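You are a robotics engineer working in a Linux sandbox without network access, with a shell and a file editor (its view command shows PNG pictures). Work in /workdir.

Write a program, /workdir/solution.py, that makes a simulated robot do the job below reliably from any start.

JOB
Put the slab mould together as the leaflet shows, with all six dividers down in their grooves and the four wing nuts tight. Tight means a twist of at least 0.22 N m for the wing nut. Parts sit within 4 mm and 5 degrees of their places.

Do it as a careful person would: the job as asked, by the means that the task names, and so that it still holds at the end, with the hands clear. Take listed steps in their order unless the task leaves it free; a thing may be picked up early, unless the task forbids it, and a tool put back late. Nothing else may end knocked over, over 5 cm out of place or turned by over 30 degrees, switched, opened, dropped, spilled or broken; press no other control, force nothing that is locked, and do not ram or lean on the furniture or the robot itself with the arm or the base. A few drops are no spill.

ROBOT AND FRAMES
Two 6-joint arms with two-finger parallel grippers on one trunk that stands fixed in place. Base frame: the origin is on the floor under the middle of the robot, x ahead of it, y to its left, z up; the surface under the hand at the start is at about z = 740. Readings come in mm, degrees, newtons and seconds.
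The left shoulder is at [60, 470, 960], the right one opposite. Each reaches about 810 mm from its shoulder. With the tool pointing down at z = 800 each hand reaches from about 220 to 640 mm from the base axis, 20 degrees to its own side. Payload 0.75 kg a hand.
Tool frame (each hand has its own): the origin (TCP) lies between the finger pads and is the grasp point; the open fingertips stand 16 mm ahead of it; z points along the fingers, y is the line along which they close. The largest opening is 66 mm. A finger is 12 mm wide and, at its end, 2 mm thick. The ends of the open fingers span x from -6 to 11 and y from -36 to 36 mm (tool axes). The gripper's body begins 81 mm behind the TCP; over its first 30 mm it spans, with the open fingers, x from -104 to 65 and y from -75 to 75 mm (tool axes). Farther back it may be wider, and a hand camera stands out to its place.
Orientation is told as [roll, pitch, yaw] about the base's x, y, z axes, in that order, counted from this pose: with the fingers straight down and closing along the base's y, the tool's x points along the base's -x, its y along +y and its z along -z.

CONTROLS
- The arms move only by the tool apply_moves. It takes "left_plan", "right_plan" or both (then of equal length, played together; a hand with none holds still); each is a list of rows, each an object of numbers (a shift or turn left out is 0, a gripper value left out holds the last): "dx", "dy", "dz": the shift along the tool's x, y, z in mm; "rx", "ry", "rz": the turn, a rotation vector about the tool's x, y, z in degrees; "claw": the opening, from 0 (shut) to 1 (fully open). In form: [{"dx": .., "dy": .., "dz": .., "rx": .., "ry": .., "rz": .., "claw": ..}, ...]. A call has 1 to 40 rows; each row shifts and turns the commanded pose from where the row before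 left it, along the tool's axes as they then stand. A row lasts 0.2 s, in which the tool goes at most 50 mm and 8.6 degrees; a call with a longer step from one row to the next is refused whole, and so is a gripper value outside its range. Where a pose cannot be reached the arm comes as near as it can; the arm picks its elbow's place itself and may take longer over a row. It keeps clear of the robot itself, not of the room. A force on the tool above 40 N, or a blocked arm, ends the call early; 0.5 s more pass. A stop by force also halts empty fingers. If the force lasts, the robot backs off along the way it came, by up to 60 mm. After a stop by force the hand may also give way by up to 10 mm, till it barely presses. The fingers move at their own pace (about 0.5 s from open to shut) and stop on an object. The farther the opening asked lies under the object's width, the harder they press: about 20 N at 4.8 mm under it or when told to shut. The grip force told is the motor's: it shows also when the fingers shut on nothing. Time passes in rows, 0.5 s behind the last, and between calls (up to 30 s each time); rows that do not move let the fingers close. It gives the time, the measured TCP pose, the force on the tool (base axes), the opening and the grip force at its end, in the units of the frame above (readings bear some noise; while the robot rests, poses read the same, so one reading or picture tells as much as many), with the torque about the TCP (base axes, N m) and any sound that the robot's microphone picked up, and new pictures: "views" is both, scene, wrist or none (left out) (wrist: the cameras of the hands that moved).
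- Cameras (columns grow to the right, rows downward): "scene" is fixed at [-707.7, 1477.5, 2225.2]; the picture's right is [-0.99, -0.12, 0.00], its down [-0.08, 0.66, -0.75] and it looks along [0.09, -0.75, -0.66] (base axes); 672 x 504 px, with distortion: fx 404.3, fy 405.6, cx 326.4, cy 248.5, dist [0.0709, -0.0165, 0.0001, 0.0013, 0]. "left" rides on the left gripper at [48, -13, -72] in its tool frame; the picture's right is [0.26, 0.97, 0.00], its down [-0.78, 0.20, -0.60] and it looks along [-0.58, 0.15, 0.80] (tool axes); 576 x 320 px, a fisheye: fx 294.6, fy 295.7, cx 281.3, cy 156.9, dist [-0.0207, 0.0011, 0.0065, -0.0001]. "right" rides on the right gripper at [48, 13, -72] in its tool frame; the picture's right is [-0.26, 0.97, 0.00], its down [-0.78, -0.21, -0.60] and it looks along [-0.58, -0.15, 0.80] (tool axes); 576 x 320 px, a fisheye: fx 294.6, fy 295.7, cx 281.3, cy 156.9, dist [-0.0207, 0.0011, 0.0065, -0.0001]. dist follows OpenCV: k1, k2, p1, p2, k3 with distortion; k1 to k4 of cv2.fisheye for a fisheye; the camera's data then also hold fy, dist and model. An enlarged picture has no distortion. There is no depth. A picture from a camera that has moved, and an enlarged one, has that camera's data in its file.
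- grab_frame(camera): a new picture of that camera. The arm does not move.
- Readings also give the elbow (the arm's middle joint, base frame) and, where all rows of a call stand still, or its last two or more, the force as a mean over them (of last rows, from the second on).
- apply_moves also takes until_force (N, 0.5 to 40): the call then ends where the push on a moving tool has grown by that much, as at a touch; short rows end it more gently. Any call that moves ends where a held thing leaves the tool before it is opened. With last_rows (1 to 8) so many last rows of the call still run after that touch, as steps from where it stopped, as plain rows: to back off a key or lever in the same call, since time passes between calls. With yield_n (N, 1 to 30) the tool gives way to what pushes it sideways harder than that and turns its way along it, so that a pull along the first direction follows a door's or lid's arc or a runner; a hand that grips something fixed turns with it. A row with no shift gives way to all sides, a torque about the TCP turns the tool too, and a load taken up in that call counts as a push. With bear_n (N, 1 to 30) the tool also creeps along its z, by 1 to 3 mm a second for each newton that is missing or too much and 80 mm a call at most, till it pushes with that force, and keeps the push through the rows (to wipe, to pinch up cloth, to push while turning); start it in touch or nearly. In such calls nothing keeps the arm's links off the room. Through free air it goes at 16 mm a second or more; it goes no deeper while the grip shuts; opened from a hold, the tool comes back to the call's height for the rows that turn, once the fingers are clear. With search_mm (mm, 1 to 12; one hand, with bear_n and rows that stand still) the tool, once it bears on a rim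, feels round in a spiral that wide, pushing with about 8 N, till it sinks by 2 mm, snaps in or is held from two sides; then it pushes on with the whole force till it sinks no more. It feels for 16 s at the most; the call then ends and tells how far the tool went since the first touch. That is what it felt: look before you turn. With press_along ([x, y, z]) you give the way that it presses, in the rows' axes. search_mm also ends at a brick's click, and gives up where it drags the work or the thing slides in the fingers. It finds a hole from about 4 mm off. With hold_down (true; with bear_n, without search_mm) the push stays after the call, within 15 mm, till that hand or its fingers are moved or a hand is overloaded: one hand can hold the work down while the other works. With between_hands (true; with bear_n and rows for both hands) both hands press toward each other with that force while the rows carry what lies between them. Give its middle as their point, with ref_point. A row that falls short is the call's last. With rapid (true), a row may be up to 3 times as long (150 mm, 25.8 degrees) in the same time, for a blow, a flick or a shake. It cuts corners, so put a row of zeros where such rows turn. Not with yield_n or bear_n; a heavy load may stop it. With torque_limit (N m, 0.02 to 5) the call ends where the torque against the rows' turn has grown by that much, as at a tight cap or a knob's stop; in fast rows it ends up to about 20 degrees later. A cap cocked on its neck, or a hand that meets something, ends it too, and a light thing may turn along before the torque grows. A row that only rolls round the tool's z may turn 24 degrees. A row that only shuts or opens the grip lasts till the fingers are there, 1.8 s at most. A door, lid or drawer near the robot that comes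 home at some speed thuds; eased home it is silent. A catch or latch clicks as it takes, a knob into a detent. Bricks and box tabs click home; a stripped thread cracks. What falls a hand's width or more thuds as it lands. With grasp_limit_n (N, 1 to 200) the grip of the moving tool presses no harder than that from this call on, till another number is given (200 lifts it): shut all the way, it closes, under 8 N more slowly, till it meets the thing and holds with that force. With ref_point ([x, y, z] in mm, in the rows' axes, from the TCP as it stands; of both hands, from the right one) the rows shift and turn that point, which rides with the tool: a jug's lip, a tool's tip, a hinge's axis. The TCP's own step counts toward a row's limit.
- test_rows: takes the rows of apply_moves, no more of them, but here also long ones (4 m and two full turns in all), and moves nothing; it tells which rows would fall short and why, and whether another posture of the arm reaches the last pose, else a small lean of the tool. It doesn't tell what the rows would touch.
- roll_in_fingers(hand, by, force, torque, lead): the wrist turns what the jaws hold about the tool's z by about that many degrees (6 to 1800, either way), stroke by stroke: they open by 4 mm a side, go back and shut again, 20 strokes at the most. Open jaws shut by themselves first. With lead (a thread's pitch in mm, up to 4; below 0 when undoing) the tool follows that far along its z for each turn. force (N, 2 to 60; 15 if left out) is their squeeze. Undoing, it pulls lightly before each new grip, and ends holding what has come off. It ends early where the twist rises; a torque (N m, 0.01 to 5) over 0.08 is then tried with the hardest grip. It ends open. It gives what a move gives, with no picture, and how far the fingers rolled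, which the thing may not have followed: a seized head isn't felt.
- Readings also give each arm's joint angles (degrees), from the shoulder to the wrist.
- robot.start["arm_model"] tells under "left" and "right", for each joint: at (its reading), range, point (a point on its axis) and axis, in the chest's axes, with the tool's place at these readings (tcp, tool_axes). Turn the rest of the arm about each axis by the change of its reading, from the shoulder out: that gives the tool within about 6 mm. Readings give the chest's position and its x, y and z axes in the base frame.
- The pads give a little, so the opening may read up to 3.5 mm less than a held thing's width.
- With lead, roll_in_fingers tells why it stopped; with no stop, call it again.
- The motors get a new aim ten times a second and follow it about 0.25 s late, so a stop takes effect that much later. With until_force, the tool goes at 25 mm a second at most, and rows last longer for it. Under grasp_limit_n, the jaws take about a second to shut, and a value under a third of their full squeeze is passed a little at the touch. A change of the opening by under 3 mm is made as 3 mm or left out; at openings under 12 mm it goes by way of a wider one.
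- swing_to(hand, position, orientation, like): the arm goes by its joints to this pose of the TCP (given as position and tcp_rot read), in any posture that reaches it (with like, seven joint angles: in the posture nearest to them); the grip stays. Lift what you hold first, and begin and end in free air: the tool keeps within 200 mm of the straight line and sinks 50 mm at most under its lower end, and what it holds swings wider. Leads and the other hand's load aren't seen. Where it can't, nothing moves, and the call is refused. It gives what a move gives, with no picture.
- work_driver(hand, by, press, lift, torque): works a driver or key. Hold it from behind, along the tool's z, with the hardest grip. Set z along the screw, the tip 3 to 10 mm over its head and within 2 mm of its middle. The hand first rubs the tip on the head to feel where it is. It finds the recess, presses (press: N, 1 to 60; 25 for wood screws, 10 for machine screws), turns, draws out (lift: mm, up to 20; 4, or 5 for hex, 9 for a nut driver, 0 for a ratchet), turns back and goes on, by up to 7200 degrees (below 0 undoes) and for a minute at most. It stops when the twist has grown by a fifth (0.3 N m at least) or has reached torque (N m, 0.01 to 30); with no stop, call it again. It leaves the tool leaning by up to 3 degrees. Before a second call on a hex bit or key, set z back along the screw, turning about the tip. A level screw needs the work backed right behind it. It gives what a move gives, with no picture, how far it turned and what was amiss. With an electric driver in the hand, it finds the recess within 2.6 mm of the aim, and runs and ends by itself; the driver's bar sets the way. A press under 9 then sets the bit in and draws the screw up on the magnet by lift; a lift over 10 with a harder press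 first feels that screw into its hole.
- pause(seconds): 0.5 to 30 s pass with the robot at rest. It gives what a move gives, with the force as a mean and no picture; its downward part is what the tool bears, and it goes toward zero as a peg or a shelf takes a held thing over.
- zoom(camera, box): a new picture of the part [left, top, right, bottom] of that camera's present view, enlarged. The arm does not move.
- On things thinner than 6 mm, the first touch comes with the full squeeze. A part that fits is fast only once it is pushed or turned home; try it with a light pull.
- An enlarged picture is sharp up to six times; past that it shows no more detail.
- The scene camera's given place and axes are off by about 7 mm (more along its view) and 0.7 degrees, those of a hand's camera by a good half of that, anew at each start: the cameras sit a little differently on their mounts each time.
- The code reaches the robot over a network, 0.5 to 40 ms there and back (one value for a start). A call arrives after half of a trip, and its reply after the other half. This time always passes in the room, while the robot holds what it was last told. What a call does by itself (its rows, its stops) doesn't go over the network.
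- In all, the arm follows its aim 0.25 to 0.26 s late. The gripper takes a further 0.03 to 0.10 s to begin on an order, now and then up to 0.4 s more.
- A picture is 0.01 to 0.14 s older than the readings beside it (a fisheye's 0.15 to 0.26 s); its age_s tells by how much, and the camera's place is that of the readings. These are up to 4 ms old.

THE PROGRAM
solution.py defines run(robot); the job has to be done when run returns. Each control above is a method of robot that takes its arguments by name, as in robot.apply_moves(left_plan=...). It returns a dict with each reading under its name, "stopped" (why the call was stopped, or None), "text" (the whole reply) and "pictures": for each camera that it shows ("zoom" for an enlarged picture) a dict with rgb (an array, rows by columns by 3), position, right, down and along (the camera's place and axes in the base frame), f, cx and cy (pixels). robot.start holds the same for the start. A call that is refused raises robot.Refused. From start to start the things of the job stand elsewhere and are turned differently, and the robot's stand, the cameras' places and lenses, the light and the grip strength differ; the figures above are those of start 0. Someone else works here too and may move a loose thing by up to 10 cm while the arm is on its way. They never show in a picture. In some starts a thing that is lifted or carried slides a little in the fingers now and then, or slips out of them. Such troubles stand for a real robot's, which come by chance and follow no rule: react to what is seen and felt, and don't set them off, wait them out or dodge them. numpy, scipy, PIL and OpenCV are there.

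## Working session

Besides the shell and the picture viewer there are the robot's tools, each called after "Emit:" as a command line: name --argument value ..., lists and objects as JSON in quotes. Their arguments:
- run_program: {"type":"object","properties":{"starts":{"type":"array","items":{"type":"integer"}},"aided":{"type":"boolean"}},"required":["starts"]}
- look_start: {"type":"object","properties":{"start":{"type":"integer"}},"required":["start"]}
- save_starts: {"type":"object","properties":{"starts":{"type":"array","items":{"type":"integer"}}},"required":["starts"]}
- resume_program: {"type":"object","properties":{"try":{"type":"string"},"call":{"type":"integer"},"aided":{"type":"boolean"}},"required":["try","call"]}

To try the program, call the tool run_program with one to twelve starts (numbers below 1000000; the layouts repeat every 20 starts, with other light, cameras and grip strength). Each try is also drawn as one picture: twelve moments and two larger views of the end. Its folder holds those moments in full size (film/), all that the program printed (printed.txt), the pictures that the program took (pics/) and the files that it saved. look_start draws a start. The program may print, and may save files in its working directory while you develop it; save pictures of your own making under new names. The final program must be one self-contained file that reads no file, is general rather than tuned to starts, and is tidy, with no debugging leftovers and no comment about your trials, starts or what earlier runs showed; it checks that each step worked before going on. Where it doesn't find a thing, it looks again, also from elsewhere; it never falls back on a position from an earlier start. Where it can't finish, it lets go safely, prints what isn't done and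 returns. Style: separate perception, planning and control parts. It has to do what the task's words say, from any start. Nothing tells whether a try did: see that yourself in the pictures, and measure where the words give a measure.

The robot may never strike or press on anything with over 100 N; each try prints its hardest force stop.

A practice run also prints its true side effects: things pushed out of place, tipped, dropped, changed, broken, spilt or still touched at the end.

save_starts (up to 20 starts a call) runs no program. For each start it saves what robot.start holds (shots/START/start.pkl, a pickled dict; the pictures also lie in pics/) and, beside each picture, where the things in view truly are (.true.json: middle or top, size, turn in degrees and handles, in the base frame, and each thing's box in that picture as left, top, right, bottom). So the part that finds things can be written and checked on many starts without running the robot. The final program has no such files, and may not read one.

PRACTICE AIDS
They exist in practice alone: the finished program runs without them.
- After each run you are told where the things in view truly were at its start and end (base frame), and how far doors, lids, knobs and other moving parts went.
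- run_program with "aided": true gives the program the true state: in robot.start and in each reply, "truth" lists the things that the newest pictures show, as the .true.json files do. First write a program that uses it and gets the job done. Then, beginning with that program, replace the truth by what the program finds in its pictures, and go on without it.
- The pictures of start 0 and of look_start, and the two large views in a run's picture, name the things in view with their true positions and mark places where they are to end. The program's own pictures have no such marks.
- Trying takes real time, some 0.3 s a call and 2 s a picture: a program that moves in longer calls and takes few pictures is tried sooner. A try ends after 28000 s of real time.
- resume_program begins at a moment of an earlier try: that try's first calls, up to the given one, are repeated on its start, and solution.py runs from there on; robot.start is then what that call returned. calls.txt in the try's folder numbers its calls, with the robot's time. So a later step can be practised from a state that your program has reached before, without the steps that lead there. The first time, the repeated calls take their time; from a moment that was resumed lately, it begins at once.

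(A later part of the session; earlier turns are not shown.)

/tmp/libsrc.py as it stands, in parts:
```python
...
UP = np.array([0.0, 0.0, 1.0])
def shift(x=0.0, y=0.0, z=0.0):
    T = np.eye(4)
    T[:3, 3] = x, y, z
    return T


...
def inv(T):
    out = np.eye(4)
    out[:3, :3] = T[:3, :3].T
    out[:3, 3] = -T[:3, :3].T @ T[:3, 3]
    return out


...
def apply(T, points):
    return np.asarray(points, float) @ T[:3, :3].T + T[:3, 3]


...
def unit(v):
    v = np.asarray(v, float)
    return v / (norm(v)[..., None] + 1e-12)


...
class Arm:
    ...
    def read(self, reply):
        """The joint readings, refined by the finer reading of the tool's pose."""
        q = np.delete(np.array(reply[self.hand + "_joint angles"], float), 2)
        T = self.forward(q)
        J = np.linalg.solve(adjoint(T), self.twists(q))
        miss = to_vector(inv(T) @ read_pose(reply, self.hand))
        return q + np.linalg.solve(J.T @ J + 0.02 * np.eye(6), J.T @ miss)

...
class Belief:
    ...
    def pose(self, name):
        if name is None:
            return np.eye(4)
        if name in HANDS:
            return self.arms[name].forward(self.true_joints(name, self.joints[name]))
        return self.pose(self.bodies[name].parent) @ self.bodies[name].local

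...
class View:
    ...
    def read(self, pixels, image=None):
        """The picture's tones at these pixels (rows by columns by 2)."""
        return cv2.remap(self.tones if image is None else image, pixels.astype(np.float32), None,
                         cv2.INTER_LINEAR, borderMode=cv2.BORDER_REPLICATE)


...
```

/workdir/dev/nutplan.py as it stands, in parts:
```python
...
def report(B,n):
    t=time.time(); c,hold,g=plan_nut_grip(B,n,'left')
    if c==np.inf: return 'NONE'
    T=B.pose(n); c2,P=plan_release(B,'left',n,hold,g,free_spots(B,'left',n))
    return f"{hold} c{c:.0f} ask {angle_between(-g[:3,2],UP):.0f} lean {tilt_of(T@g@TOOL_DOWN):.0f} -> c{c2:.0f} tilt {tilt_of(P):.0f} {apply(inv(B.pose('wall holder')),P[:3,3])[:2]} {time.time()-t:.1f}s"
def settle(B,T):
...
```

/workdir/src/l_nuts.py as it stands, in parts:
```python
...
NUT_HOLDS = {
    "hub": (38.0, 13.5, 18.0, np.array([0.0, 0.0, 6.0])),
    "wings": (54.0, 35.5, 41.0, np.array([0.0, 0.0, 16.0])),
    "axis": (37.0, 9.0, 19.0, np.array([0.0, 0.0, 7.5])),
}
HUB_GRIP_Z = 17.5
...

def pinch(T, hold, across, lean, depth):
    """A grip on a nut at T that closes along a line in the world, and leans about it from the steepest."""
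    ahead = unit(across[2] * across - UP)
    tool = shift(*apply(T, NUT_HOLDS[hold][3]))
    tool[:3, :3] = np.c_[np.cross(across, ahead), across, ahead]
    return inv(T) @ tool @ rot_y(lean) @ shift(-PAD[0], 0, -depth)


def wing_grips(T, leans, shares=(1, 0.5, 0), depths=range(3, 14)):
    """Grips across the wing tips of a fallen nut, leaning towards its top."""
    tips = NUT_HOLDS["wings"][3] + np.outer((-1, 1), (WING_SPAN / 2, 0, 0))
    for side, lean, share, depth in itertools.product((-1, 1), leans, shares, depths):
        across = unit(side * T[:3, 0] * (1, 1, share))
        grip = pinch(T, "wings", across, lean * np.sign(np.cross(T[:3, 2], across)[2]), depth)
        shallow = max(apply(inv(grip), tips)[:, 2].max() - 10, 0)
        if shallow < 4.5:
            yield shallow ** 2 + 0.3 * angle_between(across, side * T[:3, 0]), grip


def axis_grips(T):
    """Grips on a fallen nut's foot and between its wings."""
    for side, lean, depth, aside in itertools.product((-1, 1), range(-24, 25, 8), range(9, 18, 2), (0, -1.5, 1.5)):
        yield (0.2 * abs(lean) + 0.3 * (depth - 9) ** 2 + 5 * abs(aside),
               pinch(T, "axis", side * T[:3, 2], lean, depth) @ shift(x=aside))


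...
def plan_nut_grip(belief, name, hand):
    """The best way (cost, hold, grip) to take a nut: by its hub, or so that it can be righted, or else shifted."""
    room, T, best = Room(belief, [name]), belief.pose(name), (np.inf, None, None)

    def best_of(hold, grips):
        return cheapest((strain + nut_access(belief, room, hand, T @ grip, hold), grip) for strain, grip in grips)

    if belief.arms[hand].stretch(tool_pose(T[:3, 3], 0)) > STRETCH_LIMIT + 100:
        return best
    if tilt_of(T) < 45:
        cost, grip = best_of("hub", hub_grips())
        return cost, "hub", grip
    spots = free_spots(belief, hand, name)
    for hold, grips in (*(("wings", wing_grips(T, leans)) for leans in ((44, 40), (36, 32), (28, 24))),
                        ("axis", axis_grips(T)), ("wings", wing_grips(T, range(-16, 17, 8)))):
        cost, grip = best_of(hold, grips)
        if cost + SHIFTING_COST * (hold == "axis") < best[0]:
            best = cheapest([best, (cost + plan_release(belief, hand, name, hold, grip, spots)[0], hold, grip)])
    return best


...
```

```bash
cd /workdir; rm -rf src_bak2; cp -r src src_bak2; python3 - <<'E'
import re
def sub(f,a,b,n=1):
    s=open(f).read(); assert s.count(a)>=1,(f,a); open(f,'w').write(s.replace(a,b) if n==0 else s.replace(a,b,n))
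f='src/l_nuts.py'
sub(f,'''    "wings": (54.0, 35.5, 41.0, np.array([0.0, 0.0, 16.0])),
    "axis": (37.0, 9.0, 19.0, np.array([0.0, 0.0, 7.5])),
''','''    "tips": (54.0, 35.5, 41.0, np.array([0.0, 0.0, 16.0])),
    "wing": (38.0, 16.5, 25.0, np.array([15.0, 0.0, 13.5])),
''')
sub(f,'''def pinch(T, hold, across, lean, depth):
    """A grip on a nut at T that closes along a line in the world, and leans about it from the steepest."""
    ahead = unit(across[2] * across - UP)
    tool = shift(*apply(T, NUT_HOLDS[hold][3]))''','''def pinch(T, point, across, lean, depth):
    """A grip on a point of a nut at T that closes along a line in the world, and leans about it from the steepest."""
    ahead = unit(across[2] * across - UP)
    tool = shift(*apply(T, point))''')
sub(f,'def wing_grips(','def tip_grips(')
sub(f,'wing_grips(','tip_grips(',0)
sub(f,'pinch(T, "wings", across,','pinch(T, NUT_HOLDS["tips"][3], across,')
sub(f,'"wings"','"tips"',0)
sub(f,'''def axis_grips(T):
    """Grips on a fallen nut's foot and between its wings."""
    for side, lean, depth, aside in itertools.product((-1, 1), range(-24, 25, 8), range(9, 18, 2), (0, -1.5, 1.5)):
        yield (0.2 * abs(lean) + 0.3 * (depth - 9) ** 2 + 5 * abs(aside),
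               pinch(T, "axis", side * T[:3, 2], lean, depth) @ shift(x=aside))
''','''def wing_grips(T):
    """Grips on the lower and the upper edge of one wing of a fallen nut."""
    for wing, side, lean, depth in itertools.product((-1, 1), (-1, 1), range(-24, 25, 8), range(7, 14, 2)):
        yield (0.2 * abs(lean) + 0.4 * (depth - 7) ** 2,
               pinch(T, wing * NUT_HOLDS["wing"][3] * (1, 1, wing), side * T[:3, 2], lean, depth))
''')
sub(f,'wing * NUT_HOLDS["wing"][3] * (1, 1, wing)','NUT_HOLDS["wing"][3] * (wing, 1, 1)')
sub(f,'("axis", axis_grips(T))','("wing", wing_grips(T))')
sub(f,'(hold == "axis")','(hold == "wing")')
f='dev/nutplan.py'
sub(f,'''return f"{hold} c{c:.0f} ask''','''tips=apply(inv(g),[(-20,0,16),(20,0,16)])[:,2].max() if hold=='tips' else apply(inv(g),[(-15,0,13),(15,0,13)])[:,2].min()
    return f"{hold} z{tips:.1f} c{c:.0f} ask''')
sub(f,''' {apply(inv(B.pose('wall holder')),P[:3,3])[:2]} {time.time()-t:.1f}s"''','"')
E
ls /tmp/snap*.pkl | wc -l; (python3 dev/nutplan.py 0 1 2 3 4 5 6 7 > /tmp/np1.txt & python3 dev/nutplan.py 8 10 11 12 13 14 16 17 18 > /tmp/np2.txt; wait); cat /tmp/np1.txt /tmp/np2.txt | cut -c1-170
```

```text
20
0 [273.0, 242.0, 758.0] roll 0 dz 0.5 | early - | bare tips z5.0 c31 ask 66 lean 24 -> c18 tilt 22
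0 [273.0, 242.0, 758.0] roll 0 dz 0.5 | early - | bare tips z10.0 c4 ask 50 lean 40 -> c4 tilt 6
1 [422.0, 277.0, 750.0] roll 20 dz 0.5 | early tips z14.4 c40 ask 36 lean 45 -> c11 tilt 2 | bare tips z14.4 c30 ask 36 lean 45 -> c1 tilt 2
2 [320.0, 378.0, 758.0] roll 0 dz 0.5 | early - | bare tips z10.0 c17 ask 58 lean 32 -> c9 tilt 14
2 [320.0, 378.0, 758.0] roll 0 dz 0.5 | early - | bare tips z10.0 c10 ask 58 lean 32 -> c10 tilt 14
2 [311.0, 311.0, 750.0] roll 23 dz 0.0 | early NONE | bare wing z9.0 c64 ask 90 lean 11 -> c61 tilt 90
3 [328.0, 345.0, 758.0] roll 0 dz 0.5 | early - | bare tips z9.0 c61 ask 106 lean 16 -> c61 tilt 90
3 [328.0, 345.0, 758.0] roll 0 dz 0.5 | early - | bare tips z12.0 c25 ask 54 lean 36 -> c7 tilt 10
3 [269.0, 325.0, 750.0] roll 20 dz -0.5 | early wing z13.0 c97 ask 90 lean 1 -> c74 tilt 90 | bare wing z13.0 c85 ask 90 lean 1 -> c61 tilt 90
3 [269.0, 325.0, 750.0] roll 20 dz -0.5 | early wing z13.0 c113 ask 90 lean 1 -> c91 tilt 90 | bare wing z13.0 c83 ask 90 lean 1 -> c61 tilt 90
4 [516.0, 380.0, 751.0] roll 1 dz 1.0 | early NONE | bare wing z9.0 c62 ask 90 lean 15 -> c61 tilt 90
4 [416.0, 478.0, 758.0] roll 0 dz 0.5 | early - | bare tips z9.0 c5 ask 54 lean 36 -> c5 tilt 10
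4 [416.0, 478.0, 758.0] roll 0 dz 0.5 | early - | bare tips z11.0 c5 ask 50 lean 40 -> c4 tilt 6
4 [360.0, 466.0, 758.0] roll 0 dz 0.5 | early - | bare tips z10.0 c10 ask 58 lean 32 -> c9 tilt 14
4 [360.0, 466.0, 758.0] roll 0 dz 0.5 | early - | bare tips z10.0 c8 ask 58 lean 32 -> c8 tilt 14
5 [361.0, 446.0, 758.0] roll 0 dz 0.5 | early - | bare tips z11.0 c5 ask 50 lean 40 -> c4 tilt 6
5 [361.0, 446.0, 758.0] roll 0 dz 0.5 | early - | bare tips z9.0 c3 ask 50 lean 40 -> c3 tilt 6
6 [280.0, 345.0, 758.0] roll 15 dz 0.5 | early - | bare tips z13.8 c41 ask 66 lean 24 -> c21 tilt 22
6 [280.0, 345.0, 758.0] roll 15 dz 0.5 | early - | bare tips z13.0 c22 ask 50 lean 41 -> c6 tilt 6
6 [280.0, 345.0, 758.0] roll 15 dz 0.5 | early - | bare wing z7.0 c64 ask 90 lean 0 -> c64 tilt 90
6 [280.0, 345.0, 758.0] roll 15 dz 0.5 | early - | bare tips z12.0 c24 ask 50 lean 41 -> c6 tilt 6
7 [359.0, 229.0, 750.0] roll 21 dz -0.5 | early wing z2.3 c87 ask 90 lean 2 -> c72 tilt 90 | bare wing z2.3 c75 ask 90 lean 2 -> c60 tilt 90
7 [359.0, 229.0, 750.0] roll 21 dz -0.5 | early wing z11.0 c80 ask 90 lean 2 -> c74 tilt 90 | bare wing z11.0 c67 ask 90 lean 2 -> c60 tilt 90
8 [357.0, 342.0, 758.0] roll 0 dz 0.5 | early - | bare tips z10.0 c5 ask 50 lean 40 -> c5 tilt 6
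8 [357.0, 342.0, 758.0] roll 0 dz 0.5 | early - | bare tips z10.0 c5 ask 50 lean 40 -> c5 tilt 6
8 [341.0, 266.0, 751.0] roll 0 dz 0.0 | early tips z7.0 c19 ask 53 lean 24 -> c19 tilt 9 | bare tips z8.0 c2 ask 45 lean 32 -> c2 tilt 1
8 [295.0, 356.0, 750.0] roll 19 dz -0.5 | early wing z3.2 c97 ask 90 lean 2 -> c77 tilt 90 | bare wing z13.0 c76 ask 90 lean 2 -> c62 tilt 90
8 [295.0, 356.0, 750.0] roll 19 dz -0.5 | early wing z3.2 c119 ask 90 lean 2 -> c89 tilt 90 | bare wing z13.0 c76 ask 90 lean 2 -> c62 tilt 90
10 [375.0, 288.0, 758.0] roll 0 dz 0.5 | early - | bare tips z9.0 c7 ask 54 lean 36 -> c7 tilt 10
10 [375.0, 288.0, 758.0] roll 0 dz 0.5 | early - | bare tips z9.0 c20 ask 66 lean 24 -> c20 tilt 22
11 [308.0, 474.0, 758.0] roll 15 dz 0.5 | early - | bare tips z14.5 c35 ask 58 lean 32 -> c10 tilt 14
11 [308.0, 474.0, 758.0] roll 15 dz 0.5 | early - | bare tips z14.5 c35 ask 58 lean 32 -> c10 tilt 14
11 [308.0, 474.0, 758.0] roll 15 dz 0.5 | early - | bare wing z7.0 c63 ask 90 lean 8 -> c61 tilt 90
11 [308.0, 474.0, 758.0] roll 15 dz 0.5 | early - | bare wing z7.0 c63 ask 90 lean 8 -> c61 tilt 90
11 [342.0, 415.0, 749.0] roll 19 dz 1.0 | early wing z9.0 c84 ask 90 lean 7 -> c80 tilt 90 | bare wing z9.0 c66 ask 90 lean 7 -> c62 tilt 90
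12 [337.0, 397.0, 758.0] roll 0 dz 0.5 | early - | bare tips z13.0 c11 ask 46 lean 44 -> c2 tilt 2
12 [337.0, 397.0, 758.0] roll 0 dz 0.5 | early - | bare tips z9.0 c4 ask 50 lean 40 -> c4 tilt 6
12 [463.0, 524.0, 751.0] roll 0 dz 0.0 | early tips z12.0 c75 ask 76 lean 0 -> c71 tilt 92 | bare tips z8.0 c1 ask 44 lean 32 -> c1 tilt 0
12 [312.0, 326.0, 749.0] roll 19 dz 1.0 | early tips z12.9 c34 ask 59 lean 24 -> c19 tilt 15 | bare tips z12.2 c13 ask 47 lean 36 -> c3 tilt 4
13 [280.0, 267.0, 749.0] roll 20 dz 0.5 | early wing z7.0 c85 ask 90 lean 17 -> c81 tilt 90 | bare wing z7.0 c65 ask 90 lean 17 -> c62 tilt 90
13 [280.0, 267.0, 749.0] roll 20 dz 1.0 | early wing z13.0 c88 ask 90 lean 10 -> c72 tilt 90 | bare wing z13.0 c78 ask 90 lean 10 -> c62 tilt 90
14 [460.0, 256.0, 748.0] roll 0 dz 0.5 | early tips z10.0 c22 ask 58 lean 32 -> c21 tilt 14 | bare tips z10.0 c11 ask 58 lean 32 -> c11 tilt 14
14 [460.0, 256.0, 748.0] roll 0 dz 0.5 | early wing z9.0 c74 ask 90 lean 0 -> c73 tilt 90 | bare tips z10.0 c11 ask 58 lean 32 -> c11 tilt 14
14 [314.0, 308.0, 758.0] roll 0 dz 0.5 | early - | bare tips z9.0 c24 ask 66 lean 24 -> c19 tilt 22
14 [314.0, 308.0, 758.0] roll 0 dz 0.5 | early - | bare tips z10.0 c11 ask 58 lean 32 -> c11 tilt 14
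16 [358.0, 303.0, 758.0] roll 0 dz 0.5 | early - | bare tips z9.0 c3 ask 46 lean 44 -> c3 tilt 2
16 [358.0, 303.0, 758.0] roll 0 dz 0.5 | early - | bare tips z11.0 c6 ask 50 lean 40 -> c5 tilt 6
16 [301.0, 319.0, 758.0] roll 0 dz 0.5 | early - | bare tips z9.0 c44 ask 66 lean 24 -> c20 tilt 22
16 [301.0, 319.0, 758.0] roll 0 dz -0.5 | early - | bare tips z11.0 c11 ask 58 lean 32 -> c10 tilt 14
17 [312.0, 303.0, 758.0] roll 0 dz 0.5 | early - | bare tips z9.0 c16 ask 50 lean 40 -> c5 tilt 6
17 [312.0, 303.0, 758.0] roll 0 dz 0.5 | early - | bare wing z7.0 c62 ask 90 lean 0 -> c62 tilt 90
18 [365.0, 228.0, 758.0] roll 0 dz 0.5 | early - | bare wing z7.0 c60 ask 90 lean 0 -> c60 tilt 90
18 [365.0, 228.0, 758.0] roll 0 dz 0.5 | early - | bare tips z9.0 c16 ask 50 lean 40 -> c3 tilt 6
```

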